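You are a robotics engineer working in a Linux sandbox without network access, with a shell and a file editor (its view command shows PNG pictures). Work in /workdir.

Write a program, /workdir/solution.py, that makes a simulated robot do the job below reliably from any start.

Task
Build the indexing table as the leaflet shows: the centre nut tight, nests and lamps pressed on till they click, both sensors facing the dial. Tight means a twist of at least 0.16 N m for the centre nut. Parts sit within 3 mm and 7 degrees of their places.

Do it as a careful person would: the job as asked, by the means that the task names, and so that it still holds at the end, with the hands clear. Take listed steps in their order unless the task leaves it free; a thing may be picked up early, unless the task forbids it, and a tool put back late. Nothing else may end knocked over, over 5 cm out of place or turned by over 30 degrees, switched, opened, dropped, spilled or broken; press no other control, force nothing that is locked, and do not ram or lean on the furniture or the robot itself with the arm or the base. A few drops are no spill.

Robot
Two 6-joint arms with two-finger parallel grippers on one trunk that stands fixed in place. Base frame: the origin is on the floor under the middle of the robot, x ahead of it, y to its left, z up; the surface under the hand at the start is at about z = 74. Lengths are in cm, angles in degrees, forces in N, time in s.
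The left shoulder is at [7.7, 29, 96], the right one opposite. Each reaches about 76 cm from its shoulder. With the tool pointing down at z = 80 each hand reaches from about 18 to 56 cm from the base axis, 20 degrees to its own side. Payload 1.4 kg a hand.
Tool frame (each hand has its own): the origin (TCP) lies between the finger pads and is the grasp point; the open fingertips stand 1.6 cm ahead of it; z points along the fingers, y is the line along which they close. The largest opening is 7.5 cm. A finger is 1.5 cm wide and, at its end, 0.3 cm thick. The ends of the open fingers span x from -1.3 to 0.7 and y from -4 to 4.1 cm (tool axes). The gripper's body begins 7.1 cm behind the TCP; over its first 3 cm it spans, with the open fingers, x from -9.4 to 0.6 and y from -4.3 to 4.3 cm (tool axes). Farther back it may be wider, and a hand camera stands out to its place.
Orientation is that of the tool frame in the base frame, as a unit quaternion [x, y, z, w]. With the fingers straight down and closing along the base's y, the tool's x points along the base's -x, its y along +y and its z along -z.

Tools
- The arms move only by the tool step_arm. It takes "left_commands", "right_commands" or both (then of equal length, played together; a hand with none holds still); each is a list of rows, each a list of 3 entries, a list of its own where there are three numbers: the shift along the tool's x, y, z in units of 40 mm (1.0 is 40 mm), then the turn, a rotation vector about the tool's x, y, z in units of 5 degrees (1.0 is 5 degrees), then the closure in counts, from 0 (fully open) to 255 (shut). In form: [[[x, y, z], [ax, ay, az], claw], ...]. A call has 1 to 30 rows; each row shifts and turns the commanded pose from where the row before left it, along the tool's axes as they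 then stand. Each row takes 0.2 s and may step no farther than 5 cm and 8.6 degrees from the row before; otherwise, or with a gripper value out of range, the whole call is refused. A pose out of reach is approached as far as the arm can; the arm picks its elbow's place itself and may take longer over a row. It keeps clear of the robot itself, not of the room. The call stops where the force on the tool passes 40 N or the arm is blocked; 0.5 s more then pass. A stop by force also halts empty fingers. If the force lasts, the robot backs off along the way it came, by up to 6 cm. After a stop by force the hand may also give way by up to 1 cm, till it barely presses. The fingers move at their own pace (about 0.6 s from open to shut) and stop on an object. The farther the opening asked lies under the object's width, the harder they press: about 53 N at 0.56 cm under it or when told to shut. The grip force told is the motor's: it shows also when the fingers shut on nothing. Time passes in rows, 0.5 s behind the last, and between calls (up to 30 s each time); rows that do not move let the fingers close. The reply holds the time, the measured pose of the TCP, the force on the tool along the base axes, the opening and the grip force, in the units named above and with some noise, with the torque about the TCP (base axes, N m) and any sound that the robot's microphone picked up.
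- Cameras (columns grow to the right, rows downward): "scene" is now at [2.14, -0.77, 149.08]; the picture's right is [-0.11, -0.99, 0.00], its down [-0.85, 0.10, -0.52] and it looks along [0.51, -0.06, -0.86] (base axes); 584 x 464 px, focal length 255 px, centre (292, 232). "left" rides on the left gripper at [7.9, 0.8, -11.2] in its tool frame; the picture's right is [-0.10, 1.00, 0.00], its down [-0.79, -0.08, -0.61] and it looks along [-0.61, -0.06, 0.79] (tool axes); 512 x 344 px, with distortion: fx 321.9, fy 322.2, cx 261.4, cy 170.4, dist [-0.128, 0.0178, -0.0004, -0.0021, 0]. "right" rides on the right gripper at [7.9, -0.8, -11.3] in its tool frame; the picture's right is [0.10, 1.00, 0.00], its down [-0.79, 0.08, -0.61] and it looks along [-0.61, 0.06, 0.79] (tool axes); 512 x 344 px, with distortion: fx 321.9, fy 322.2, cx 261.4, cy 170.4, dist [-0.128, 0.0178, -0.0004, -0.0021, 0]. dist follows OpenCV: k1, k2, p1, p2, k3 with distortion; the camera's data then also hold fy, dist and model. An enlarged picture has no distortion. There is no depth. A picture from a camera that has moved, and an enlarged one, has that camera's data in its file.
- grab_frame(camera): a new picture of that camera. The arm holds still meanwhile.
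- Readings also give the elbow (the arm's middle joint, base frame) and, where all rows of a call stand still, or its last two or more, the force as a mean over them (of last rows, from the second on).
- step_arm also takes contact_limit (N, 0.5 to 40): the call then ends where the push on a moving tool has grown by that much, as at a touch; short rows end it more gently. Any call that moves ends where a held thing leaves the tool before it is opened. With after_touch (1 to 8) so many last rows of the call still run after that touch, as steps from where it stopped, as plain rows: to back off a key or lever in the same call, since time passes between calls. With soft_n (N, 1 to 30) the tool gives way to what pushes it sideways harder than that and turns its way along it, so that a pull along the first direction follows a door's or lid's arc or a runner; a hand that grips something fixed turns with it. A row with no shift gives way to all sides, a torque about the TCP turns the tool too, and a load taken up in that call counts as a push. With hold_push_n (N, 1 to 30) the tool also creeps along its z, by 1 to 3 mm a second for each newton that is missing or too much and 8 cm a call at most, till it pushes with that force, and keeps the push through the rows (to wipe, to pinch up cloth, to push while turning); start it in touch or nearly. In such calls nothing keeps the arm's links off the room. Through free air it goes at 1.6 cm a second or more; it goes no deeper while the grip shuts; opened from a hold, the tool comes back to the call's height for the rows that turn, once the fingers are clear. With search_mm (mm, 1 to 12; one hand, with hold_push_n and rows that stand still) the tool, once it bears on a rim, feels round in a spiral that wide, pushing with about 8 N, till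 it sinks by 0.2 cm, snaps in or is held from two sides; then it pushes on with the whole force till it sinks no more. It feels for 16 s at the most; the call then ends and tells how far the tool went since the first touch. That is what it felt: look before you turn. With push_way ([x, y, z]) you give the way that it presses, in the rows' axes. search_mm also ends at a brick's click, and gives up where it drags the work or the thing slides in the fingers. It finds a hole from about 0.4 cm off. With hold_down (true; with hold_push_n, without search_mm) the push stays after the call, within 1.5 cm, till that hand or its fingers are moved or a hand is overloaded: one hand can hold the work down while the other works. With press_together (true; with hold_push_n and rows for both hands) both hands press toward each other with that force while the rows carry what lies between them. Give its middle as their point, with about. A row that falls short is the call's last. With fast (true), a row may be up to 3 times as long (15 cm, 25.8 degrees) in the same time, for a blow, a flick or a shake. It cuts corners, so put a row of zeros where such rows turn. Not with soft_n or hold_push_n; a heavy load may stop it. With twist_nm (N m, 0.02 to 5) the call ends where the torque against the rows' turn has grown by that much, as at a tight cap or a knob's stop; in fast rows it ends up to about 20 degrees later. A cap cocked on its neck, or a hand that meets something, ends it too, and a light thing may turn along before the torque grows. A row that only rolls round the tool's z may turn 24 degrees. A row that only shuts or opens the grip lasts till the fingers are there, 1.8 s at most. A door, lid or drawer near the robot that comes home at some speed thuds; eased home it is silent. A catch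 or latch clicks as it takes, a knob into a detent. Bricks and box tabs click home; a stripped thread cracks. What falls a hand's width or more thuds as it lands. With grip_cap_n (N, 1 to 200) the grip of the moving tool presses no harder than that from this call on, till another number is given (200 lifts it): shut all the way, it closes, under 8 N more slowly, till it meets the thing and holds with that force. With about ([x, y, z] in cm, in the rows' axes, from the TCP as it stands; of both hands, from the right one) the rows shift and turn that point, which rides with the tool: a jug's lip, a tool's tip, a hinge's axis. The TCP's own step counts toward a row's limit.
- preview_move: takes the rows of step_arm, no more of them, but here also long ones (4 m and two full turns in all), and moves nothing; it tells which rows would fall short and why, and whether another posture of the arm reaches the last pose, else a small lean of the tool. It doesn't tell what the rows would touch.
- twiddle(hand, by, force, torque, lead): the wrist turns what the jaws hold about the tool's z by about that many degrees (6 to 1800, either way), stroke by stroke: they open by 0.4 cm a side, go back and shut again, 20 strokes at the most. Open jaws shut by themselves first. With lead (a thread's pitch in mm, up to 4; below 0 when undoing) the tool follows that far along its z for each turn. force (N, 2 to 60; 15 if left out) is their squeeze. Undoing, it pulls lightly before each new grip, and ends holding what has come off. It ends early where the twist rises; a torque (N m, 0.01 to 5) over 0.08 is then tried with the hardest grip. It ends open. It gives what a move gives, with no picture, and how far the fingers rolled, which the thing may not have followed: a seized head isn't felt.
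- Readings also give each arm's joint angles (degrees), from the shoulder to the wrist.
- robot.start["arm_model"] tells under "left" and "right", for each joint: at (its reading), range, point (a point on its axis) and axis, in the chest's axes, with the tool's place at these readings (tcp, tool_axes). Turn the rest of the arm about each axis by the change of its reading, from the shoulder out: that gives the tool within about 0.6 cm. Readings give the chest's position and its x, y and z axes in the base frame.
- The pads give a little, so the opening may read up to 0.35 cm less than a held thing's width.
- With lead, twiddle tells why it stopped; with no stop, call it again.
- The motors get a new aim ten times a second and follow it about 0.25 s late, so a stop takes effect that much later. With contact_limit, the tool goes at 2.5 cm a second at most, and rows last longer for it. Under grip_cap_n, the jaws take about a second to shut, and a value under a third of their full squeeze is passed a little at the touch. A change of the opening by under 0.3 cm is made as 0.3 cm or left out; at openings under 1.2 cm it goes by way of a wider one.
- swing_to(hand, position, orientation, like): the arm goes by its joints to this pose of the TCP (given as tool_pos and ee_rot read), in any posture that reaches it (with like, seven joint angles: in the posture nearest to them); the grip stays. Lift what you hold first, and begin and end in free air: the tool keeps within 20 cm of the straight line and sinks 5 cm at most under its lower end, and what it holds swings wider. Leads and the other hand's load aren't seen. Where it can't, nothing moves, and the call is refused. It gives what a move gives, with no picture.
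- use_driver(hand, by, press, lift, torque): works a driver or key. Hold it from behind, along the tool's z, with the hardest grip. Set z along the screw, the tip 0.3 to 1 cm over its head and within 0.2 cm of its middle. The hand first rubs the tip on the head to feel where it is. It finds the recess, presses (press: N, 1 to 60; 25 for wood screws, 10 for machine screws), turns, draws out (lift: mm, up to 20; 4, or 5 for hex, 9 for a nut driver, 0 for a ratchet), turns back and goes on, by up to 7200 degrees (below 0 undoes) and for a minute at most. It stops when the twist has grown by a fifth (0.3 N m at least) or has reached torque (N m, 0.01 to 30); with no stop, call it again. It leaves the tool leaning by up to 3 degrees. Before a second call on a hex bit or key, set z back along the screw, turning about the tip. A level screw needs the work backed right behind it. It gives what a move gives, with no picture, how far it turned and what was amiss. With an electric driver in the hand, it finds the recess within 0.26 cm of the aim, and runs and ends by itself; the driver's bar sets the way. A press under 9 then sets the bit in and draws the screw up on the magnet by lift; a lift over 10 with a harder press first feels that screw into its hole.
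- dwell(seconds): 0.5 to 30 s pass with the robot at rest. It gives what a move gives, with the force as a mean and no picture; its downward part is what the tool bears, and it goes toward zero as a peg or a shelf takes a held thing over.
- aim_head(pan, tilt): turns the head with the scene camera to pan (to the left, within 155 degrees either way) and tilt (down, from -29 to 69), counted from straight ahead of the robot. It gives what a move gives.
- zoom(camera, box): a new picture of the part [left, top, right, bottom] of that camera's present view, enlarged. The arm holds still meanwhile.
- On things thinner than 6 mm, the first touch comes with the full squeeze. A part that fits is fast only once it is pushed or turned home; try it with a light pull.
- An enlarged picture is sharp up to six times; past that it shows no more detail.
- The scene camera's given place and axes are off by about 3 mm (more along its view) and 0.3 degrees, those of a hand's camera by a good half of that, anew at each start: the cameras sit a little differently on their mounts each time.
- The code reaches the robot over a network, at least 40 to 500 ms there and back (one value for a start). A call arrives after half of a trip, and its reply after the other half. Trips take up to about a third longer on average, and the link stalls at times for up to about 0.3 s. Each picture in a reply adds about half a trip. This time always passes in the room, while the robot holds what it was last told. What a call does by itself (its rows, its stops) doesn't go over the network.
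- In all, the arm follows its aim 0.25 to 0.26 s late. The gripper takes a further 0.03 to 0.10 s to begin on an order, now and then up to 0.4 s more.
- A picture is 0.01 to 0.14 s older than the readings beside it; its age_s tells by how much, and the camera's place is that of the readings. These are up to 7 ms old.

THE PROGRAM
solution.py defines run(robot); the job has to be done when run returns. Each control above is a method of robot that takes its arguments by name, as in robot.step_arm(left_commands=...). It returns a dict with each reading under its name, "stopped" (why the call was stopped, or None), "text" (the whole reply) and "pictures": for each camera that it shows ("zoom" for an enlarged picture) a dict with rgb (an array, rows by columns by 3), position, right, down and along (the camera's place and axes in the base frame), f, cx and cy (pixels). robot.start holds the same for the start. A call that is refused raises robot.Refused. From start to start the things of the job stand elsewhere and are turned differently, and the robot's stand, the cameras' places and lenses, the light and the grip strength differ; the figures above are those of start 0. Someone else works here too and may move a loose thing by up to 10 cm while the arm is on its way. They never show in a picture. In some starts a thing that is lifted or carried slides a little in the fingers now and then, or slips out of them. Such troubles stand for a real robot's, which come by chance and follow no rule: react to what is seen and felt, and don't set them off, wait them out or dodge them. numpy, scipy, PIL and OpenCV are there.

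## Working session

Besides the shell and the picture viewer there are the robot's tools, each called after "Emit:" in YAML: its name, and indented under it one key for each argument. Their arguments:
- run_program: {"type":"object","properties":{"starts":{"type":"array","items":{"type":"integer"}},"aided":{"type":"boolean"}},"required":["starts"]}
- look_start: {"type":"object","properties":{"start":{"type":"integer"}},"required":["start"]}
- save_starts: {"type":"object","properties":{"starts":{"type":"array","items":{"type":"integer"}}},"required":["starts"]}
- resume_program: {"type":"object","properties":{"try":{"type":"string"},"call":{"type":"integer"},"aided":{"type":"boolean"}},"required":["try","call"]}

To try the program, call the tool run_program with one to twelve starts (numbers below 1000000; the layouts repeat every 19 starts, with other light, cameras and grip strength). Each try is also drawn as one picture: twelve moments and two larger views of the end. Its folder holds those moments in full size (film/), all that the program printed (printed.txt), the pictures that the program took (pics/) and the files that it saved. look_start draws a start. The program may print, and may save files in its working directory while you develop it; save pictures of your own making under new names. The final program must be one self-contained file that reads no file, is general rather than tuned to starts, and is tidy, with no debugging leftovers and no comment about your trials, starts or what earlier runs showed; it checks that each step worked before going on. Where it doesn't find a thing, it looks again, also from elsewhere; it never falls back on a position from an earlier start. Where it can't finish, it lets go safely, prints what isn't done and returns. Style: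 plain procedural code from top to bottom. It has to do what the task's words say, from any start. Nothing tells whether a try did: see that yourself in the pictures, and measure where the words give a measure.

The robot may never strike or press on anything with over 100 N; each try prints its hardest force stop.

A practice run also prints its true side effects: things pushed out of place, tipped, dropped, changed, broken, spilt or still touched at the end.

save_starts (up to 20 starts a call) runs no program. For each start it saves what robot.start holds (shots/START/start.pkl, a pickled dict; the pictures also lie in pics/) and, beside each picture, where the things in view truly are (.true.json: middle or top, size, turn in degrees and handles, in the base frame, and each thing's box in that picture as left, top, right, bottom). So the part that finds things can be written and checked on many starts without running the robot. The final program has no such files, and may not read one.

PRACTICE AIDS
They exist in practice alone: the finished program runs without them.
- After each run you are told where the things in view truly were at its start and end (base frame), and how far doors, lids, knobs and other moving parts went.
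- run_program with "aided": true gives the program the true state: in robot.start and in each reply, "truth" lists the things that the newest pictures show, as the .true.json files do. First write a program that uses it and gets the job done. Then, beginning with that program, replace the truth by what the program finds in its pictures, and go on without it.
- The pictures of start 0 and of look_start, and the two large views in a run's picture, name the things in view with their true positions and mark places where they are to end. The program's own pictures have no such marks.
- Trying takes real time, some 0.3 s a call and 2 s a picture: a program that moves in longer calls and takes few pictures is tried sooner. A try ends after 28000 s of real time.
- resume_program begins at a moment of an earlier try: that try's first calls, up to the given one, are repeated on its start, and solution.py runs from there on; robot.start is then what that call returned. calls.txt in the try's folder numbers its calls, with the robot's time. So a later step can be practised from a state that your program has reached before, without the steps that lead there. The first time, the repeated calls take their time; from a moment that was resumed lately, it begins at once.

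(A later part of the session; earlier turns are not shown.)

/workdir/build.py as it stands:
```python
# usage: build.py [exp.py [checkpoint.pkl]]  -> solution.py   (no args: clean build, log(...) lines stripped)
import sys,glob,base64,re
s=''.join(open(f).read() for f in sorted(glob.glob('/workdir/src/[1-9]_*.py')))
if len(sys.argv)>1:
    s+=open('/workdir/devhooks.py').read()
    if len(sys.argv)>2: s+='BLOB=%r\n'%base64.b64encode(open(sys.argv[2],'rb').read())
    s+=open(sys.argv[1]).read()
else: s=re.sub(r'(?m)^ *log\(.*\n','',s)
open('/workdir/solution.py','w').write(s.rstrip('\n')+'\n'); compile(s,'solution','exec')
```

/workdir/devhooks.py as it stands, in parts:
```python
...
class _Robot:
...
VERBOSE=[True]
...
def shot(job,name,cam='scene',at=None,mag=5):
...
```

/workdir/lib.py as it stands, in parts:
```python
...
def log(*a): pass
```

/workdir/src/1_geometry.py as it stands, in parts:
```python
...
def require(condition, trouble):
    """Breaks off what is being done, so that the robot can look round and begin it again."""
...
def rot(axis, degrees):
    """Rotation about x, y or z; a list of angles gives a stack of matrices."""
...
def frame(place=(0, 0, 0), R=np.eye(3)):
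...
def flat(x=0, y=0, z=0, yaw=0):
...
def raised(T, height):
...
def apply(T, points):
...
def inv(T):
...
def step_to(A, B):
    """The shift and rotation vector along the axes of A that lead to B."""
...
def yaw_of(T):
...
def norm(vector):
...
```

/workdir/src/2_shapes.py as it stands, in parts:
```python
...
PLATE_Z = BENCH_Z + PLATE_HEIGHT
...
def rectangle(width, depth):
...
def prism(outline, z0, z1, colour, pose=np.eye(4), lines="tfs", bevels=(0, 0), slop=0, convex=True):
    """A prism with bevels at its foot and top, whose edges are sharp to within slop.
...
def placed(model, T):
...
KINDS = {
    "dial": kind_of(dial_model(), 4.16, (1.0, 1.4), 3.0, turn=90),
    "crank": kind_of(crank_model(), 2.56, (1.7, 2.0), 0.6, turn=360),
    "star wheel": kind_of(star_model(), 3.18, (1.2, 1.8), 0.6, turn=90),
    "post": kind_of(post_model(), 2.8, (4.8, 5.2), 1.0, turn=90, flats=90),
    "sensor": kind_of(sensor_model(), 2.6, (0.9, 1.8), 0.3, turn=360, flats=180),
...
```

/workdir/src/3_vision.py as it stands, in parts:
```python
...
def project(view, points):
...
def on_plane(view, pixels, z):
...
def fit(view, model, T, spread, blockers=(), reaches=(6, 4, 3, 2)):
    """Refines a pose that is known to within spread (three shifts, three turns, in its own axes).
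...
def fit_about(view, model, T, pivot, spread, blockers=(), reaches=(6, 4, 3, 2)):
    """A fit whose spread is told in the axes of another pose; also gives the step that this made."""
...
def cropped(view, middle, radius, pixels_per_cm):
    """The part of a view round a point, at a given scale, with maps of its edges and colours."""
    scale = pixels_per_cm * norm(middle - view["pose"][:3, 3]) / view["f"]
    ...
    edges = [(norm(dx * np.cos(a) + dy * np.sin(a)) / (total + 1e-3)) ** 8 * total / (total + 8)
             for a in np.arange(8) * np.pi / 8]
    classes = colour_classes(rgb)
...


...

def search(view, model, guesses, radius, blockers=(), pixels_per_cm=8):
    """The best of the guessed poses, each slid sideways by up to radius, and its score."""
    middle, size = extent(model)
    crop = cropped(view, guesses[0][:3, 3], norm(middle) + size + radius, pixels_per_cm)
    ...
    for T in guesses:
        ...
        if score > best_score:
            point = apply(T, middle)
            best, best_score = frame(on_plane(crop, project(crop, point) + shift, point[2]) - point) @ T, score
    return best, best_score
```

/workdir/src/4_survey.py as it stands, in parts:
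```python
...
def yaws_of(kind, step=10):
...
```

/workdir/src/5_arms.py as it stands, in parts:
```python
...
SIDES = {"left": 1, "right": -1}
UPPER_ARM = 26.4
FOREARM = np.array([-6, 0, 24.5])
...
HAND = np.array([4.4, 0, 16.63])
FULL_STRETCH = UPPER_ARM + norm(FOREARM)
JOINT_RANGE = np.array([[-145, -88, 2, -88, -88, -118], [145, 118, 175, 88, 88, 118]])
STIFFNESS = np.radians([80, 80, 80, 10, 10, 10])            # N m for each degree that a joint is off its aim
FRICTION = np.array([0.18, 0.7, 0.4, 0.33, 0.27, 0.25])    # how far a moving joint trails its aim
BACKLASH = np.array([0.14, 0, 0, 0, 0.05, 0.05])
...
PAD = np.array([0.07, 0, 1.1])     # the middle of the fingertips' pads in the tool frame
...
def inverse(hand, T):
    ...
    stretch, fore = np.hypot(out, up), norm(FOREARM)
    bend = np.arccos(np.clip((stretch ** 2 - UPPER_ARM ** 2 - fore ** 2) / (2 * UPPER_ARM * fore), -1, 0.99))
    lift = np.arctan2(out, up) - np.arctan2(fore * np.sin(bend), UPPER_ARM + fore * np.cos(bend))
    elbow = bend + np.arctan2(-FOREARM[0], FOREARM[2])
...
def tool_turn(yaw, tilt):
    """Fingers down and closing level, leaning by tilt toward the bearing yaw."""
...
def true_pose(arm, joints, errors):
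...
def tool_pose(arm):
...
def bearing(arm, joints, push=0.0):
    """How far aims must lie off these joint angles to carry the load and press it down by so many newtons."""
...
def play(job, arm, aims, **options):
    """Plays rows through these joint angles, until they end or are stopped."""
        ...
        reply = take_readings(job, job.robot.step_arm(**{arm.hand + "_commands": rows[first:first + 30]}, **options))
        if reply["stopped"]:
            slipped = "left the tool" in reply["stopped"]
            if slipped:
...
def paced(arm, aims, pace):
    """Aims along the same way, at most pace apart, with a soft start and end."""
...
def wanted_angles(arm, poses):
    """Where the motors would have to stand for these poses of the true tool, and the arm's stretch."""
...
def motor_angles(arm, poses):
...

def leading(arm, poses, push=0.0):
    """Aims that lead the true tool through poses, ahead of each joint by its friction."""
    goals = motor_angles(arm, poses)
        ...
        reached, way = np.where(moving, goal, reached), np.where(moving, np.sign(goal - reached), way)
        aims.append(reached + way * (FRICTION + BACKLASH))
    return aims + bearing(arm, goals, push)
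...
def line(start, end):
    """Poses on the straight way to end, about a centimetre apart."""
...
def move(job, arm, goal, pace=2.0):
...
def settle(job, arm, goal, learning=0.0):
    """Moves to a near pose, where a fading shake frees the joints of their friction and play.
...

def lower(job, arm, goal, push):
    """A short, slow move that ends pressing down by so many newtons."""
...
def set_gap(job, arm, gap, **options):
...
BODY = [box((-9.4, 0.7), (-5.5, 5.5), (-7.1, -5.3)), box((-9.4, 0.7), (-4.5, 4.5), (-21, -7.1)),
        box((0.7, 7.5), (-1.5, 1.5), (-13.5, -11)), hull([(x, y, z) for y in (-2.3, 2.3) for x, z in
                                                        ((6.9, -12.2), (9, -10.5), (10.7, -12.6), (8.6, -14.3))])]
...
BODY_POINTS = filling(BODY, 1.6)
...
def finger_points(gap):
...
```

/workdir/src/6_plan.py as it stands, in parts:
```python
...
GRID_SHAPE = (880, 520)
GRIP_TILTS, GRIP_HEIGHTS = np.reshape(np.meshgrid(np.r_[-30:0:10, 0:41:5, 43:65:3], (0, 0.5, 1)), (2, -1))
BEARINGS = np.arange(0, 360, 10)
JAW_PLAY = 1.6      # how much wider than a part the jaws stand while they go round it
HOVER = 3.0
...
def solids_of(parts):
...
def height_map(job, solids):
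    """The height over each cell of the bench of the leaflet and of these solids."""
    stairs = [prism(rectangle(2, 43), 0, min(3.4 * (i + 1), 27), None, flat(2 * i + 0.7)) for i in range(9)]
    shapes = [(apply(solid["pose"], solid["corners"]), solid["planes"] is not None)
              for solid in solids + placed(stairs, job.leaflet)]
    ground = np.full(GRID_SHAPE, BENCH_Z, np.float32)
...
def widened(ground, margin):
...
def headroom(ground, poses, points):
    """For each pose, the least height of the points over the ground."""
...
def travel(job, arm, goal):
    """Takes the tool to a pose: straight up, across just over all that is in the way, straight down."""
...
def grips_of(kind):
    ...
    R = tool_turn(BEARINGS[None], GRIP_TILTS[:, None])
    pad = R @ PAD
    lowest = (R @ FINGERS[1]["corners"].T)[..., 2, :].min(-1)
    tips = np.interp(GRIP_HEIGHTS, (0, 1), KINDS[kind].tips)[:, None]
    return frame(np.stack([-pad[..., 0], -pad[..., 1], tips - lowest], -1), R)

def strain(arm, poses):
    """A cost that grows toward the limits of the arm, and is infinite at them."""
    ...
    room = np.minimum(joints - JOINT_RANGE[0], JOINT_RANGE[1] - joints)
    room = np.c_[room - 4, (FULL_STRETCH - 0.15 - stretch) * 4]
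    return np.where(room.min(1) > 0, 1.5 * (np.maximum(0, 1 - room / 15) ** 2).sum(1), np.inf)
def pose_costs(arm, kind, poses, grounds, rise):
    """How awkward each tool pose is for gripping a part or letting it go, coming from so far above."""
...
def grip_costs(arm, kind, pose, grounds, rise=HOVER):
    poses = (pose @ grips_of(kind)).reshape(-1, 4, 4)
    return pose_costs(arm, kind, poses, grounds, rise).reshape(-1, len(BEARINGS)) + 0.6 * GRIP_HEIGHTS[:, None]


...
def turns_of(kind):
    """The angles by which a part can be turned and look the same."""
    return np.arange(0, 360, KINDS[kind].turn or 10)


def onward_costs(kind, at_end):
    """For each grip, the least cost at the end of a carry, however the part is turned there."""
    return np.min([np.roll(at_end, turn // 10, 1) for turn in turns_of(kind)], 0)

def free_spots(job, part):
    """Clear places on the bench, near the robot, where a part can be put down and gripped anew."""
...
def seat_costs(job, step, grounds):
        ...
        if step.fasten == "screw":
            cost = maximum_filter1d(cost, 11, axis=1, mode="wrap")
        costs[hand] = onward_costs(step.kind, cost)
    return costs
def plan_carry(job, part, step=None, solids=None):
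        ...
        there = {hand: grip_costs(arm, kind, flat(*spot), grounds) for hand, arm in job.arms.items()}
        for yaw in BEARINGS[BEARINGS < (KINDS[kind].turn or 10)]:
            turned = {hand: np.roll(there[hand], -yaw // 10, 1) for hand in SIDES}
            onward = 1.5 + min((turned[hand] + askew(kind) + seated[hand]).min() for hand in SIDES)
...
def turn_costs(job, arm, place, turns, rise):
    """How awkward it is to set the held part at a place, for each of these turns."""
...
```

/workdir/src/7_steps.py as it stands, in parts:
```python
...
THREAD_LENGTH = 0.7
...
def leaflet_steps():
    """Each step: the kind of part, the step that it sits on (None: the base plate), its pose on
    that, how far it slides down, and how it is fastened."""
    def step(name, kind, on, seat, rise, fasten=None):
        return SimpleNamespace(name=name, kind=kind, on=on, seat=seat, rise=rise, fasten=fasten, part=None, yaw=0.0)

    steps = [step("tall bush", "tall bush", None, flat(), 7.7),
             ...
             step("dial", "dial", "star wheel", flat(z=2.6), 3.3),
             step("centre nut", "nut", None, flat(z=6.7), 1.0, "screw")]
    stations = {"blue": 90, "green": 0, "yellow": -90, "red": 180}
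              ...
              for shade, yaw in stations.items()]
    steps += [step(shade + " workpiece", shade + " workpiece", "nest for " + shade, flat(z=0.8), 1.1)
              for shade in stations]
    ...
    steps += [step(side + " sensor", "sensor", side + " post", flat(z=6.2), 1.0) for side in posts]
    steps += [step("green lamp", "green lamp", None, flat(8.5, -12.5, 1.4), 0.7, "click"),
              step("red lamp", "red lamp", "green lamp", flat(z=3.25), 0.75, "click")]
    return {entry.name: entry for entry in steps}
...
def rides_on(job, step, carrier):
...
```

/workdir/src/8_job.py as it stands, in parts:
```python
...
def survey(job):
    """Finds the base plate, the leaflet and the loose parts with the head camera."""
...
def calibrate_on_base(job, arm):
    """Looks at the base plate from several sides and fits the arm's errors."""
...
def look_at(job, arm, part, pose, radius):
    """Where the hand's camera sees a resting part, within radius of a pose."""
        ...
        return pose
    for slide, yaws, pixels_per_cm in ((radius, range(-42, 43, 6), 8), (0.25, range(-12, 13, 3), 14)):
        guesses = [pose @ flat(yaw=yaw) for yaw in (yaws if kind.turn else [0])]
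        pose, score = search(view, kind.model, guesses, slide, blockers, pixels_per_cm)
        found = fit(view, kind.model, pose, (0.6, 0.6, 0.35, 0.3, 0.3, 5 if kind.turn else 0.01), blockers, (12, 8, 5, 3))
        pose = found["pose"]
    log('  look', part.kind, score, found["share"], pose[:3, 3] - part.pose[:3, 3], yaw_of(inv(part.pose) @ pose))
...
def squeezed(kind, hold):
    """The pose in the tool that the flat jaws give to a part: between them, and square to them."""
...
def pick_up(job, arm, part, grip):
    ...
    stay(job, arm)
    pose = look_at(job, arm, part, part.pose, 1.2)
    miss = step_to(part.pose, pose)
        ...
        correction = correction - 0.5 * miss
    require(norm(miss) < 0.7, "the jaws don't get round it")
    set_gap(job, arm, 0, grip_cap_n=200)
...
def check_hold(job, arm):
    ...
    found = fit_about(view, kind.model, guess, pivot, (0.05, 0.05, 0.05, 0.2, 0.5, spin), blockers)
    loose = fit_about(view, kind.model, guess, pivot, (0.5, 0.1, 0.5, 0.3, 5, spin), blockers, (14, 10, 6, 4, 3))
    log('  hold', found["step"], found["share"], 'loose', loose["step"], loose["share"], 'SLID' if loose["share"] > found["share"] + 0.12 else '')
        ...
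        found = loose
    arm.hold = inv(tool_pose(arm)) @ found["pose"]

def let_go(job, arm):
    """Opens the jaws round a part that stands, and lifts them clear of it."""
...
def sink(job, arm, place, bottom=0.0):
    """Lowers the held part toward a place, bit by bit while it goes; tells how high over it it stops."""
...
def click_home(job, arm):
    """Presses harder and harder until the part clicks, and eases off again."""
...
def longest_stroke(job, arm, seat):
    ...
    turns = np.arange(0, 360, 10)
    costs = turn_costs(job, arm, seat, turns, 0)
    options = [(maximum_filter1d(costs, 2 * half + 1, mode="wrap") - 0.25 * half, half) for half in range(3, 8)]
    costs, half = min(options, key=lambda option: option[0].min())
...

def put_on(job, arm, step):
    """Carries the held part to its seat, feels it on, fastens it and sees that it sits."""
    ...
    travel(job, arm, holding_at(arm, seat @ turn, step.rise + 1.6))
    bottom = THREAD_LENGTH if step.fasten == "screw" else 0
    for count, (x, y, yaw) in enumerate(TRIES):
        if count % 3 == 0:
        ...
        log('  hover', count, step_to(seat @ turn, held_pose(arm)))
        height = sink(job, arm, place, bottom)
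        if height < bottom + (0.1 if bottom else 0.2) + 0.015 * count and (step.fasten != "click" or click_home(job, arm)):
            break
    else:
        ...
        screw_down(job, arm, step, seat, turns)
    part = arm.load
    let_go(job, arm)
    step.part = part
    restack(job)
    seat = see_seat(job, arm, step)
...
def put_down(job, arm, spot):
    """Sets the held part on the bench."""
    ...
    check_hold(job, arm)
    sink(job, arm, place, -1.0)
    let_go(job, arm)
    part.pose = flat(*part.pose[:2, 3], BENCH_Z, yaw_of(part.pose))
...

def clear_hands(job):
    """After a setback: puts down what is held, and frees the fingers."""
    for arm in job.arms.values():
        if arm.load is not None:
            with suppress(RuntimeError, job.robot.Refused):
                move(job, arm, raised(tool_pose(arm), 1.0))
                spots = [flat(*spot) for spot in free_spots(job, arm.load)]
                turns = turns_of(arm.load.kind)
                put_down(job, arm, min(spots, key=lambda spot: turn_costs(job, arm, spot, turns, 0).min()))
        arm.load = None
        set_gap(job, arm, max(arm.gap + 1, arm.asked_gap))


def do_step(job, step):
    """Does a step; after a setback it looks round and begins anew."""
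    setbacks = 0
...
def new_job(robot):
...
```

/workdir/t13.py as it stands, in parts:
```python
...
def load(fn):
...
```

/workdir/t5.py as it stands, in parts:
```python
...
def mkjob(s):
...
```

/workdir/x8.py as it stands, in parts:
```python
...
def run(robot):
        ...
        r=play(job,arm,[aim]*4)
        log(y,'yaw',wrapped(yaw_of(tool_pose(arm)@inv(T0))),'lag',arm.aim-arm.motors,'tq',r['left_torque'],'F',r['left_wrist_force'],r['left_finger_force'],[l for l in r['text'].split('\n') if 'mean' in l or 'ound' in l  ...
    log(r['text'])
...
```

View /workdir/v/a.png

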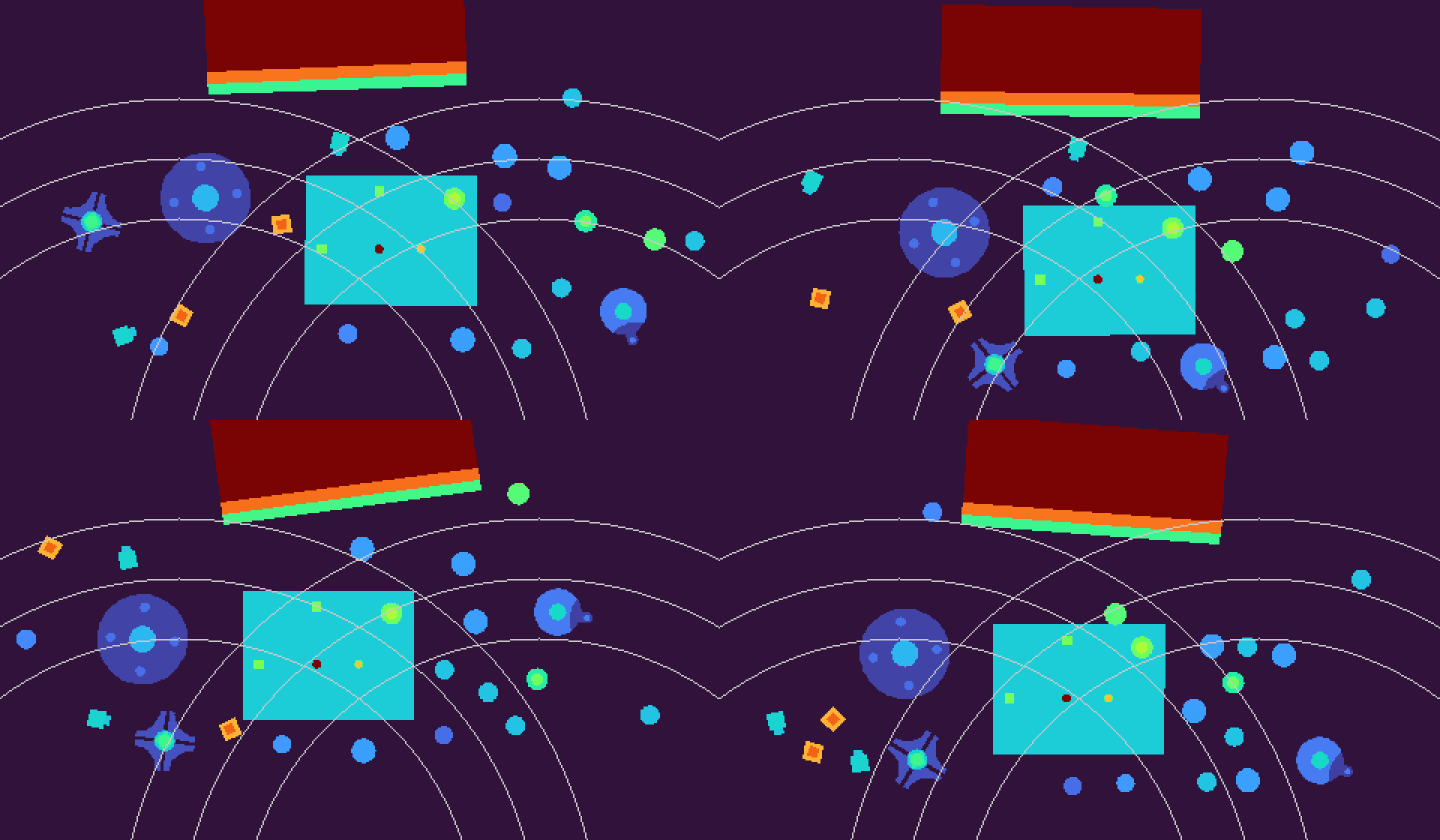

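```bash
cd /workdir && python3 - <<'EOF'
import json
for s in (16,35,54):
    d=json.load(open(f'shots/{s}/pics/000_scene.true.json'))
    if s==16: print(type(d), str(d)[:300])
    it=d if isinstance(d,list) else next(v for v in d.values() if isinstance(v,list))
    print(s,[(t['name'][:9],[round(v,1) for v in (t.get('middle') or t.get('top') or t.get('middle_cm') or [0,0])[:2]]) for t in it][:7])
EOF
```

```text
<class 'dict'> {'time_s': 0.0, 'things': [{'name': 'short bush', 'centre': [39.2, -14.2, 74.6], 'size': [2.8, 2.8, 1.2], 'yaw': 106.0, 'tilt': 0, 'foot_top_z': [74.0, 75.2], 'box': [333, 252, 342, 261]}, {'name': 'tall bush', 'centre': [37.7, 12.8, 74.9], 'size': [2.8, 2.8, 1.8], 'yaw': 161.0, 'tilt': 0, 'foot_top
16 [('short bus', [0, 0]), ('tall bush', [0, 0]), ('drive cra', [0, 0]), ('star whee', [0, 0]), ('dial plat', [0, 0]), ('red workp', [0, 0]), ('yellow wo', [0, 0])]
35 [('short bus', [0, 0]), ('tall bush', [0, 0]), ('drive cra', [0, 0]), ('star whee', [0, 0]), ('dial plat', [0, 0]), ('red workp', [0, 0]), ('yellow wo', [0, 0])]
54 [('short bus', [0, 0]), ('tall bush', [0, 0]), ('drive cra', [0, 0]), ('star whee', [0, 0]), ('dial plat', [0, 0]), ('red workp', [0, 0]), ('yellow wo', [0, 0])]
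```

```bash
cd /workdir && python3 - <<'EOF'
import json
for s in (16,35,54):
    d=json.load(open(f'shots/{s}/pics/000_scene.true.json'))
    print(s,[(t['name'][:9],t['centre'][:2]) for t in d['things']][:6])
EOF
```

```text
16 [('short bus', [39.2, -14.2]), ('tall bush', [37.7, 12.8]), ('drive cra', [59.6, -34.2]), ('star whee', [38.3, 32.4]), ('dial plat', [55.3, 36.1]), ('red workp', [46.3, -21.6])]
35 [('short bus', [39.2, -14.2]), ('tall bush', [37.7, 12.8]), ('drive cra', [59.6, -34.2]), ('star whee', [38.3, 32.4]), ('dial plat', [55.3, 36.1]), ('red workp', [46.3, -21.6])]
54 [('short bus', [39.2, -14.2]), ('tall bush', [37.7, 12.8]), ('drive cra', [59.6, -34.2]), ('star whee', [38.3, 32.4]), ('dial plat', [55.3, 36.1]), ('red workp', [46.3, -21.6])]
```

```bash
cd /workdir && grep -hE "left the tool|thud|SLID" runs/025_start*/log.txt | sed -E 's/hold.*loose/loose/' | cut -c1-110 | awk '{ if ($0 !~ /SLID/) print; else {gsub(/[\[\]]/," "); if ($4*$4+$6*$6>0.05 || $8*$8>4) print}}' | head -20; echo; awk '/checkpoint star_wheel/{f=1} /checkpoint dial/{f=0} f' runs/025_start5/log.txt | grep -E "CARRY|hold|hover|sink|HOME|TROUBLE|look" | cut -c1-120 | awk 'NR<24 || /CARRY|HOME|TROUBLE/'
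```

```text
[596 1293]    step_arm r 1  F [0.1, -0.3, -0.1] gap 4.95 0.0  {'heard': 'thud'}
[597 1294]    step_arm r 4  F [-1.2, -0.6, -0.7] gap 4.95 0.0  {'heard': 'thud, thud'}
 733 1573    loose  -0.2   0.04  0.14  0.04 -0.19 -0.    0.912 SLID
[719 1668]    step_arm r 1  F [0.1, 0.7, -1.0] gap 4.96 0.0  {'heard': 'thud'}
[720 1670]    step_arm r 6  F [-0.1, 0.2, -1.3] gap 4.96 0.0  {'heard': 'thud'}
 599 1272    loose  -0.11  0.01  0.08 -0.03  2.73  0.    0.88 SLID
 626 1342    loose  -0.03 -0.   -0.   -0.07  2.61  0.    0.949 SLID
[927 1934]    step_arm r 4  F [0.6, -0.4, -1.3] gap 4.96 0.0  {'heard': 'thud'}
 562 1161    loose  -0.28  0.06  0.3  -0.01 -0.31  0.    0.607 SLID

[104 182] CARRY star wheel -> star wheel left tilt 15.0 cost 0.853 from [38.01 29.72]
[108 191]   look star wheel 0.764 0.824 [-0.17  0.11 -0.18] -0.456
[111 199]   look star wheel 0.691 0.832 [-0.09 -0.   -0.15] -0.462
[115 210]   hold [-0.01 -0.01 -0.   -0.   -0.05 -0.52] 0.362 loose [-0.05 -0.01 -0.15 -0.02  1.95  2.21] 0.351 
[117 214]   hover 0 [-0.1  -0.05  6.44 -0.14  0.07  0.08]
[118 216]   sink 5.442 [ 0.    0.1   5.81  0.18 -0.15  0.09]
[119 218]   sink 4.815 [ 0.02  0.11  5.8   0.5  -0.31  0.07]
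[120 222]   hover 1 [-0.09 -0.1   6.21 -0.14  0.18  0.06]
[121 224]   sink 5.213 [ 0.03 -0.02  4.77 -0.15  0.08  0.03]
[122 226]   sink 3.774 [ 0.07  0.02  3.21 -0.04 -0.05  0.02]
[123 228]   sink 2.215 [ 0.13 -0.01  2.57  0.06 -0.36 -0.03]
[124 231]   sink 1.568 [ 0.16  0.02  1.66  0.11 -0.39 -0.03]
[125 233]   sink 0.665 [ 0.17  0.    1.55  0.21 -0.54 -0.05]
[126 237]   hover 2 [ 0.22  0.01  2.64  0.27 -0.07 -0.25]
[127 239]   sink 1.64 [ 0.23 -0.04  1.63  0.04 -0.15 -0.2 ]
[128 241]   sink 0.627 [ 0.21 -0.04  1.53  0.04 -0.45 -0.15]
[130 245]   hold [ 0.   -0.    0.    0.01  0.09  0.4 ] 0.304 loose [ 0.11 -0.01 -0.05  0.01  0.28 -2.31] 0.315 
[132 250]   hover 3 [ 0.09  0.12  2.34 -0.06 -0.02  1.22]
[133 252]   sink 1.342 [ 0.07 -0.07  1.61 -0.05 -0.05 -0.18]
[134 254]   sink 0.613 [ 0.11 -0.09  1.55  0.11 -0.33 -0.19]
[135 258]   hover 4 [ 0.07  0.11  2.5   0.3  -0.2  -1.64]
[136 260]   sink 1.5 [ 0.2   0.18  1.68  0.43 -0.32 -0.03]
[137 262]   sink 0.675 [ 0.24  0.13  1.55  0.44 -0.54 -0.01]
[173 351] TROUBLE star wheel it doesn't go on
[193 368] CARRY star wheel -> star wheel left tilt 15.0 cost 0.847 from [34.96 24.01]
[210 410]   HOME star wheel 0 [-0.04 -0.06 -0.06  0.03 -0.03 -0.09]
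```

```bash
cd /workdir && awk '/checkpoint centre_nut/{f=1} /HOME centre/{f=0} f' runs/025_start9/log.txt | grep -vE "   fit|before" | cut -c1-130 | head -12; echo; awk '/checkpoint nest_for_red/{f=1} /HOME nest for red/{f=0} f' runs/025_start3/log.txt | grep -E "CARRY|grip miss|TROUBLE|step_arm" | cut -c1-130 | head -14; for s in 0 3 5 7 9; do grep -E "tighten" runs/025_start$s/log.txt | sed -E 's/.*tighten ([0-9]+) \[.*, (.*)\]/\1:\2/' | tr '\n' ' ' | cut -c1-600; grep -c "  stroke" runs/025_start$s/log.txt; done
```

```text
[212 381] checkpoint centre_nut call 212
[212 381] CARRY nut -> centre nut left tilt 35.0 cost 3.361 from [61.23  4.42]
[215 385]   look nut 0.944 0.943 [-0.11 -0.06 -0.22] 0.0
[218 393]   look nut 0.989 1.0 [-0.14 -0.02 -0.22] -0.0
[218 393]   grip miss [ 0.03  0.15 -0.26] droop [ 0.04 -0.01  0.09 -0.19  0.04  0.07]
[220 397]   look nut 1.007 1.0 [-0.2 -0.2 -0.2] -0.0
[220 397]   grip miss [-0.16  0.09 -0.52] droop [ 0.04 -0.01  0.09 -0.19  0.04  0.07]
[222 401]   look nut 1.018 1.0 [-0.1  -0.12 -0.23] 0.0
[222 401]   grip miss [ 0.09 -0.32  0.39] droop [ 0.04 -0.01  0.09 -0.19  0.04  0.07]
[224 405]   look nut 0.993 1.0 [-0.07 -0.11 -0.23] 0.0
[224 405]   grip miss [0.16 0.06 0.47] droop [ 0.04 -0.01  0.09 -0.19  0.04  0.07]
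[225 406] TROUBLE centre nut the jaws missed it

[392 874] CARRY nest -> nest for red right tilt 55.0 cost 5.002 from [ 73.62 -16.29]
[399 895]   grip miss [ 0.13 -0.26  0.46] droop [ 0.03 -0.16  0.16 -0.23  0.1   0.1 ]
[401 899]   grip miss [ 0.97  1.1  -0.45] droop [ 0.03 -0.16  0.16 -0.23  0.1   0.1 ]
[403 904]   grip miss [-1.9  -1.22 -0.66] droop [ 0.03 -0.16  0.16 -0.23  0.1   0.1 ]
[405 908]   grip miss [0.61 0.3  0.83] droop [ 0.03 -0.16  0.16 -0.23  0.1   0.1 ]
[405 908] TROUBLE nest for red the jaws don't get round it
[420 916] CARRY nest -> nest for red right tilt 55.0 cost 4.989 from [ 73.6  -16.29]
[426 936]   grip miss [ 0.17 -0.24  0.51] droop [ 0.02 -0.27  0.37 -0.42  0.1   0.1 ]
[428 940]   grip miss [-0.03 -0.02 -0.29] droop [ 0.02 -0.27  0.37 -0.42  0.1   0.1 ]
[430 944]   grip miss [-0.2   0.27 -0.38] droop [ 0.02 -0.27  0.37 -0.42  0.1   0.1 ]
[432 948]   grip miss [-0.05 -0.01  0.08] droop [ 0.02 -0.27  0.37 -0.42  0.1   0.1 ]
[441 970]    step_arm r 14  F [0.5, 0.9, 15.5] gap 3.67 58.5  {'heard': 'snap'}
3:0.56 
18
3:0.06 6:0.06 9:0.09 12:0.08 15:0.01 18:0.05 21:0.0 24:0.02 27:0.03 30:0.06 33:0.09 36:0.03 39:0.05 42:0.08 45:0.17 3:0.28 6:0.31 9:0.69 
16
3:0.04 6:0.05 9:0.03 12:0.06 15:0.07 18:0.05 21:0.04 24:0.03 27:0.03 30:0.05 33:0.05 36:0.04 39:0.04 42:0.03 45:0.05 3:0.39 6:0.43 9:0.38 12:0.28 15:0.43 18:0.59 
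16
3:0.09 6:0.05 9:0.06 12:0.04 15:0.06 18:0.07 21:0.1 24:0.09 27:0.03 30:0.11 33:0.13 36:0.15 39:0.18 42:0.21 45:0.21 3:0.3 6:0.31 9:0.7 
16
3:0.3 6:0.31 9:0.65 
18
```

```bash
cd /workdir && grep -E "   fit" runs/025_start5/log.txt | awk '$1>="[108" && $1<="[131"' | grep star | cut -c1-100 | head -8; python3 mont.py v/a.png 3 1 runs/025_start5/f/0{39,41,42}.jpg; grep -h "  hold" runs/025_start*/log.txt | sed -E 's/.*\] ([0-9.]+) loose.*\] ([0-9.]+).*/\1 \2/' | awk '{m=$1>$2?$1:$2; printf "%.1f\n",m}' | sort | uniq -c | tr '\n' ' '
```

```text
[108 191]    fit 38 star wheel share 0.82 n 410 [ 0.11  0.2  -0.16  0.31  0.12 -0.53]
[108 191]    fit 39 star wheel share 0.82 n 410 [ 0.01  0.01 -0.01  0.2   0.03  0.07]
[111 199]    fit 40 star wheel share 0.83 n 364 [ 0.03  0.06  0.03 -0.01  0.05 -0.02]
[111 199]    fit 41 star wheel share 0.83 n 364 [-0.   -0.    0.   -0.    0.03  0.01]
[115 210]    fit 42 star wheel share 0.36 n 326 [-0.01 -0.01 -0.   -0.   -0.05 -0.52]
[115 210]    fit 43 star wheel share 0.35 n 325 [-0.05 -0.01 -0.15 -0.02  1.95  2.21]
[130 245]    fit 45 star wheel share 0.30 n 326 [ 0.   -0.    0.    0.01  0.09  0.4 ]
[130 245]    fit 46 star wheel share 0.31 n 321 [ 0.11 -0.01 -0.05  0.01  0.28 -2.31]
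      1 0.2       4 0.3       1 0.4       6 0.6       4 0.7      33 0.8      75 0.9      50 1.0 
```

View /workdir/v/a.png

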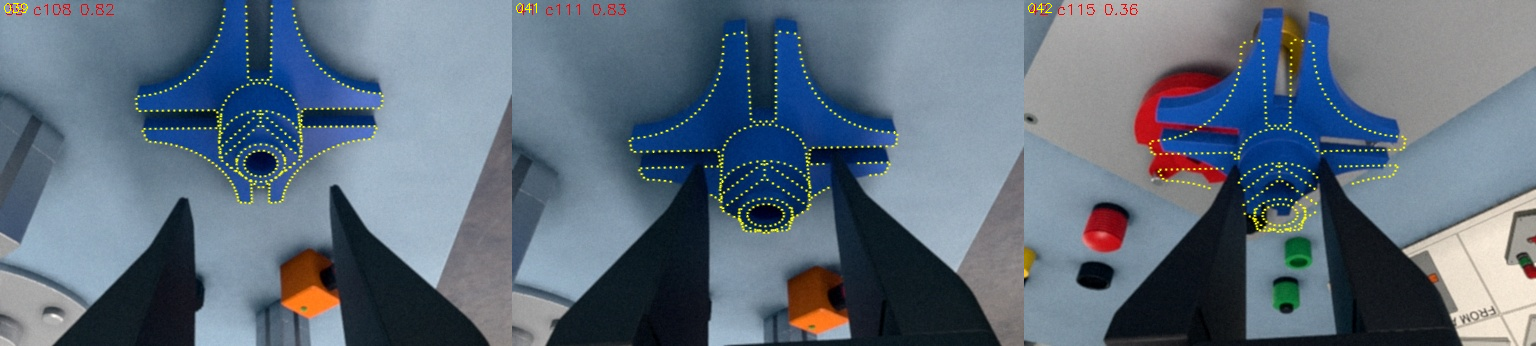

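```bash
cd /workdir && python3 - <<'EOF'
import re
def sub(fn,a,b,n=1):
    s=open(fn).read(); assert s.count(a)>=1,(fn,a); open(fn,'w').write(s.replace(a,b) if n==0 else s.replace(a,b,n))
V='src/3_vision.py'
sub(V,'''def search(view, model, guesses, radius, blockers=(), pixels_per_cm=8):
    """The best of the guessed poses, each slid sideways by up to radius, and its score."""
''','''def search(view, model, guesses, radius, blockers=(), pixels_per_cm=8, level=True):
    """The best of the guessed poses, each slid by up to radius (level or across the view), and its score."""
''')
sub(V,'''            point = apply(T, middle)
            best, best_score = frame(on_plane(crop, project(crop, point) + shift, point[2]) - point) @ T, score
''','''            point = apply(T, middle)
            slide = view["pose"][:3, :2] @ shift * apply(inv(view["pose"]), point)[2] / crop["f"]
            if level:
                slide = on_plane(crop, project(crop, point) + shift, point[2]) - point
            best, best_score = frame(slide) @ T, score
''')
A='src/5_arms.py'
sub(A,'FULL_STRETCH = UPPER_ARM + norm(FOREARM)\n','FULL_STRETCH = 51.1    # from the shoulder to the wrist; beyond it the arm is too straight to be steered\n')
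sub(A,'''    bend = np.arccos(np.clip((stretch ** 2 - UPPER_ARM ** 2 - fore ** 2) / (2 * UPPER_ARM * fore), -1, 0.99))
''','''    span = np.clip(stretch, 5, FULL_STRETCH)
    bend = np.arccos((span ** 2 - UPPER_ARM ** 2 - fore ** 2) / (2 * UPPER_ARM * fore))
''')
sub(A,'''        if reply["stopped"]:
            slipped''','''        if not reply["stopped"] and "out of reach" in reply["text"]:
            reply = dict(reply, stopped="out of reach")
        if reply["stopped"]:
            slipped''')
sub(A,'''def leading(arm, poses, push=0.0):
    """Aims that lead the true tool through poses, ahead of each joint by its friction."""''','''def leading(arm, poses, push=0.0, share=1.0):
    """Aims that lead the true tool through poses, ahead of each joint by a share of its friction."""''')
sub(A,'aims.append(reached + way * (FRICTION + BACKLASH))','aims.append(reached + way * (share * FRICTION + BACKLASH))')
sub(A,'''def lower(job, arm, goal, push):''','''def creep(job, arm, goal):
    """Moves to a near pose without passing it, making up bit by bit for what the joints trail."""
    joints = motor_angles(arm, goal)
    play(job, arm, paced(arm, leading(arm, line(tool_pose(arm), goal), share=0.5), 1.0))
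    for count in range(6):
        miss = joints - arm.motors - arm.slack
        log('    creep', count, tool_pose(arm)[:3, 3] - goal[:3, 3], miss)
        if norm(tool_pose(arm)[:3, 3] - true_pose(arm, joints, arm.errors)[:3, 3]) < 0.12:
            break
        way, lag = np.sign(miss), arm.aim - bearing(arm, joints) - arm.motors
        lead = way * np.clip(way * lag, 0.5 * FRICTION, 2.2 * FRICTION)
        play(job, arm, [np.where(np.abs(miss) > 0.04, arm.aim - lag + lead + miss, arm.aim)] * 2)


def lower(job, arm, goal, push):''')
P='src/6_plan.py'
sub(P,'''GRIP_TILTS, GRIP_HEIGHTS = np.reshape(np.meshgrid(np.r_[-30:0:10, 0:41:5, 43:65:3], (0, 0.5, 1)), (2, -1))
BEARINGS = np.arange(0, 360, 10)
''','''TRUNK = [prism(rectangle(36, 110), 0, 85, None)]

# Grips: the tool's tilt, how high the part is taken (0 to 1), and how far short of its middle.
GRIP_TILTS, GRIP_HEIGHTS, GRIP_SHORTS = np.transpose(
    [(tilt, height, 0) for tilt in np.r_[-30:0:10, 0:56:5] for height in (0, 0.5, 1)]
    + [(tilt, height, short) for tilt in np.r_[42:67:1.5] for height, short in ((1, 0), (1.3, 0.3), (1.3, 0.6))])
BEARING_STEP = 5
BEARINGS = np.arange(0, 360, BEARING_STEP)
''')
sub(P,'of the leaflet and of these solids','of the leaflet, the robot\'s trunk and these solids')
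sub(P,'solids + placed(stairs, job.leaflet)]','solids + placed(stairs, job.leaflet) + TRUNK]')
sub(P,'''    pad = R @ PAD
''','''    pad = R @ PAD + GRIP_SHORTS[:, None, None] * rot("z", BEARINGS)[..., 0]
''')
sub(P,'''    tips = np.interp(GRIP_HEIGHTS, (0, 1), KINDS[kind].tips)[:, None]
''','''    tips = KINDS[kind].tips[0] + GRIP_HEIGHTS[:, None] * min(np.ptp(KINDS[kind].tips), 1.2)
''')
sub(P,'(FULL_STRETCH - 0.15 - stretch) * 4]','(FULL_STRETCH - stretch) * 5]')
sub(P,'''    return pose_costs(arm, kind, poses, grounds, rise).reshape(-1, len(BEARINGS)) + 0.6 * GRIP_HEIGHTS[:, None]
''','''    costs = pose_costs(arm, kind, poses, grounds, rise).reshape(-1, len(BEARINGS))
    return costs + (0.6 * GRIP_HEIGHTS + 2 * GRIP_SHORTS)[:, None]
''')
sub(P,'np.roll(at_end, turn // 10, 1)','np.roll(at_end, turn // BEARING_STEP, 1)')
sub(P,'KINDS[kind].turn or 10)\n\n\ndef onward','KINDS[kind].turn or BEARING_STEP)\n\n\ndef onward')
sub(P,'''            cost = maximum_filter1d(cost, 11, axis=1, mode="wrap")
        costs[hand] = onward_costs(step.kind, cost)''','''            cost = maximum_filter1d(cost, 100 // BEARING_STEP + 1, axis=1, mode="wrap")
        costs[hand] = onward_costs(step.kind, cost) + np.where(GRIP_SHORTS, np.inf, 0)[:, None]''')
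sub(P,'''        for yaw in BEARINGS[BEARINGS < (KINDS[kind].turn or 10)]:
            turned = {hand: np.roll(there[hand], -yaw // 10, 1) for hand in SIDES}''','''        for yaw in yaws_of(kind):
            turned = {hand: np.roll(there[hand], -yaw // BEARING_STEP, 1) for hand in SIDES}''')
S='src/7_steps.py'
sub(S,'''    that, how far it slides down, and how it is fastened."""
    def step(name, kind, on, seat, rise, fasten=None):
        return SimpleNamespace(name=name, kind=kind, on=on, seat=seat, rise=rise, fasten=fasten, part=None, yaw=0.0)
''','''    that, how far it slides down, how it is fastened, and how high it rests until then."""
    def step(name, kind, on, seat, rise, fasten=None, rest=0.0):
        return SimpleNamespace(name=name, kind=kind, on=on, seat=seat, rise=rise, fasten=fasten, rest=rest,
                               part=None, yaw=0.0)
''')
sub(S,'1.0, "screw")','1.0, "screw", THREAD_LENGTH)')
sub(S,'flat(z=0.8), 1.1)','flat(z=1.05), 0.85)')
sub(S,'0.7, "click"),','0.7, "click", 0.55),')
sub(S,'0.75, "click")]','0.75, "click", 0.55)]')
J='src/8_job.py'
sub(J,'''    for slide, yaws, pixels_per_cm in ((radius, range(-42, 43, 6), 8), (0.25, range(-12, 13, 3), 14)):
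        guesses = [pose @ flat(yaw=yaw) for yaw in (yaws if kind.turn else [0])]
        pose, score = search(view, kind.model, guesses, slide, blockers, pixels_per_cm)
        found = fit(view, kind.model, pose, (0.6, 0.6, 0.35, 0.3, 0.3, 5 if kind.turn else 0.01), blockers, (12, 8, 5, 3))
''','''    for slide, yaws, pixels_per_cm in ((radius, range(-42, 43, 6), 8), (0.25, range(-12, 13, 3), 14)):
        guesses = [pose @ flat(yaw=yaw) for yaw in (yaws if kind.turn else [0])]
        pose, score = search(view, kind.model, guesses, slide, blockers, pixels_per_cm, level=False)
        found = fit(view, kind.model, pose, (0.6, 0.6, 0.5, 0.3, 0.3, 5 if kind.turn else 0.01), blockers, (12, 8, 5, 3))
''')
s=open(J).read()
a=s.index('    pose = look_at(job, arm, part, part.pose, 1.2)'); b=s.index('    require(norm(miss) < 0.7')
s=s[:a]+'''    pose = look_at(job, arm, part, part.pose, 1.8)
    miss = step_to(part.pose, pose)
    require(norm(miss[:3]) < 2.2 and abs(miss[5]) < 12, "it has been moved")
    move(job, arm, raised(pose @ grip, 1.5))
    pose = look_at(job, arm, part, pose, 0.6)
    creep(job, arm, raised(pose @ grip, 1.0))
    for _ in range(3):
        creep(job, arm, pose @ grip)
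        pose = look_at(job, arm, part, pose, 0.6)
        miss = apply(tool_pose(arm), PAD) - apply(pose @ grip, PAD)
        log('  grip miss', miss, 'droop', arm.droop)
        if norm(miss[:2]) < 0.3 and abs(miss[2]) < 0.2:
            break
'''+s[b:]
a=s.index('    loose = fit_about('); b=s.index('    arm.hold = inv(tool_pose(arm)) @ found')
s=s[:a]+'''    start = guess
    if found["share"] < 0.7:
        guesses = [raised(pivot, -drop) @ frame(R=rot("y", lean) @ rot("z", yaw)) @ inv(pivot) @ guess
                   for drop in (0, 0.4, 0.8, 1.2) for lean in (0, -8, 8, -16, 16)
                   for yaw in ((0, -6, 6, -12, 12) if spin > 1 else (0,))]
        start, _ = search(view, kind.model, guesses, 0.4, blockers, 12, level=False)
        start = tool_pose(arm) @ squeezed(arm.load.kind, inv(tool_pose(arm)) @ start)
    loose = fit_about(view, kind.model, start, pivot, (0.5, 0.1, 0.5, 0.3, 5, spin), blockers, (14, 10, 6, 4, 3))
    log('  hold', found["step"], found["share"], 'loose', step_to(guess, loose["pose"]), loose["share"], 'SLID' if loose["share"] > found["share"] + 0.12 else '')
    if loose["share"] > found["share"] + 0.12:
        found = loose
'''+s[b:]
open(J,'w').write(s)
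sub(J,'''    bottom = THREAD_LENGTH if step.fasten == "screw" else 0
''','')
sub(J,'''        height = sink(job, arm, place, bottom)
        if height < bottom + (0.1 if bottom else 0.2) + 0.015 * count and (step.fasten != "click" or click_home(job, arm)):
''','''        height = sink(job, arm, place, step.rest)
        entered = height < step.rest + (0.1 if step.fasten == "screw" else 0.2) + 0.015 * count
        if entered and (step.fasten != "click" or click_home(job, arm)):
''')
sub(J,'''    part = arm.load
    let_go(job, arm)
    step.part = part
''','''    if step.on and rides_on(job, job.steps[step.on], job.steps["dial"]):
        centre_dial(job, arm)
    part = arm.load
    let_go(job, arm)
    step.part = part
''')
sub(J,'''def put_on(job, arm, step):''','''def centre_dial(job, arm):
    """Turns the dial, by the part that the hand has just set on it, to the middle of its play."""
    dial = job.steps["dial"]
    turned = yaw_of(inv(job.base) @ dial.part.pose)
    log('  dial turned', turned)
    if abs(turned) > 1:
        settle(job, arm, job.base @ flat(yaw=-turned) @ inv(job.base) @ tool_pose(arm))
        dial.yaw -= turned / 2


def put_on(job, arm, step):''')
sub(J,'''    costs = turn_costs(job, arm, seat, turns, 0)
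    options''','''    costs = turn_costs(job, arm, seat, turns, 0)
    options''')
sub(J,'''    sink(job, arm, place, -1.0)
''','''    require(sink(job, arm, place, -1.0) < 1.2, "something is in the way on the bench")
''')
s=open(J).read()
a=s.index('def clear_hands'); b=s.index('def do_step')
s=s[:a]+'''def clear_hands(job):
    """After a setback: puts down what is held, and frees the fingers."""
    for arm in job.arms.values():
        spots = [] if arm.load is None else [flat(*spot) for spot in free_spots(job, arm.load)]
        spots.sort(key=lambda spot: turn_costs(job, arm, spot, turns_of(arm.load.kind), 0).min())
        for spot in spots:
            if arm.load is not None:
                with suppress(RuntimeError, job.robot.Refused):
                    move(job, arm, raised(tool_pose(arm), 1.0))
                    put_down(job, arm, spot)
        arm.load = None
        set_gap(job, arm, arm.asked_gap or arm.gap + JAW_PLAY)


'''+s[b:]
open(J,'w').write(s)
EOF
cat > x14.py <<'EOF'
def run(robot):
    robot=_Robot(robot); VERBOSE[0]=False
    job=new_job(robot)
    try:
        survey(job); arm=job.arms['right']; calibrate_on_base(job,arm)
        plate=apply(job.base,(4,-1,0))
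        for tilt in (50,56,62):
            R=tool_turn(20,tilt); cam=R@np.array([8.8,-.8,-12.4])
            T=frame(apply(job.base,(-6.5,-11,0))-cam*[1,1,0]+[0,0,-cam[2]+4.5],tool_turn(20,tilt))
            T=frame(apply(job.base,(-6.5,-9,0))-(tool_turn(60,tilt)@np.array([8.8,-.8,-12.4]))+[0,0,4.0],tool_turn(60,tilt)) if 0 else T
            log('TILT',tilt,T[:3,3],strain(arm,T[None]))
            travel(job,arm,raised(T,2)); creep(job,arm,T)
            hs=[]
            for k in range(9):
                lower(job,arm,raised(T,-.45*(k+1)),0)
                P=apply(tool_pose(arm),BODY[3]['corners']); hs.append((round(P[:,2].min()-PLATE_Z,2),robot.last['right_wrist_force'][2]))
            log('  low',hs,'fingers',apply(tool_pose(arm),finger_points(arm.gap))[:,2].min()-PLATE_Z)
            shot(job,'t%d'%tilt,at=apply(tool_pose(arm),(6,0,-8)),mag=5)
            move(job,arm,raised(T,4))
        rng=np.random.default_rng(1)
        for r,tilt in ((40,10),(55,30),(66,48),(70,57)):
            T=frame((6+r*np.cos(-.2),-30+r*np.sin(-.2),86),tool_turn(-11,tilt)); travel(job,arm,raised(T,3)); log('R',r,wanted_angles(arm,T)[1])
            for k in range(3):
                G=frame(rng.normal(0,.3,3))@T
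                move(job,arm,raised(G,1.5)); creep(job,arm,raised(G,1)); creep(job,arm,G); move(job,arm,raised(T,3))
    except Exception: log('CRASH',traceback.format_exc())
EOF
python3 build.py x14.py; time python3 t5.py 2 8 9 16 3 0
```

```text
2 45s nest for red:FAIL r=67.7 | yellow workpiece:r55(4.2) | far post:l-0>(6.3)r40(4.8) | far sensor:l-0>(4.1)r40(2.6) | left sensor:l51>(9.6)l25(1.4)
8 32s centre nut:l57(7.1) | far post:l30(2.8) | red lamp:r30(3.3)
9 36s centre nut:l35(3.0) | far post:r35(4.2) | far sensor:l40(2.5) | left sensor:l51>(8.1)l10(0.7) | green lamp:FAIL r=59.5
16 48s nest for green:r45(2.6) | nest for red:FAIL r=71.3 | far post:l35(4.3) | left post:l55>(7.2)l-0(0.1) | far sensor:l40(2.2) | left sensor:l40(2.4) | red lamp:FAIL r=74.1
3 35s nest for red:r55(4.5) | far post:l25(2.2) | left sensor:l45>(5.0)l-0(0.6)
0 42s nest for red:l40(2.6) | far post:l30(2.7)
real	3m57.946s
user	3m3.914s
sys	0m53.566s
```

```bash
cd /workdir && python3 - <<'EOF'
from t5 import *
for s in range(19):
    job=mkjob(s); g=widened(height_map(job,solids_of(job.parts)),1.0)
    R=tool_turn(-55,50); cam=R@np.array([8.8,.8,-12.4]); T=frame(apply(job.base,(-5,-13,1))-cam,R)
    print(s,round(headroom(g,T[None],np.r_[finger_points(4),BODY_POINTS])[0],1),end='; ')
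EOF
python3 - <<'EOF'
s=open('/workdir/x14.py').read()
a=s.index("        survey(job)"); b=s.index("            log('TILT'")
s=s[:a]+'''        survey(job); arm=job.arms['left']; calibrate_on_base(job,arm); set_gap(job,arm,4)
        for tilt in (52,57,63):
            R=tool_turn(-55,tilt); cam=R@np.array([8.8,.8,-12.4]); T=frame(apply(job.base,(-5,-13,3.6))-cam,R)
'''+s[b:]
s=s.replace("'right_wrist_force'","'left_wrist_force'").replace("-30+r*np.sin(-.2),86),tool_turn(-11","30+r*np.sin(.2),86),tool_turn(11").replace("range(9)","range(8)")
open('/workdir/x14.py','w').write(s)
EOF
python3 build.py x14.py
```

```text
0 0.5; 1 0.7; 2 0.7; 3 -1.2; 4 0.7; 5 -2.5; 6 -3.1; 7 0.5; 8 -3.3; 9 -2.5; 10 -2.3; 11 -2.8; 12 -0.4; 13 -1.2; 14 -1.1; 15 -1.0; 16 -1.2; 17 -3.1; 18 -0.9; 
```

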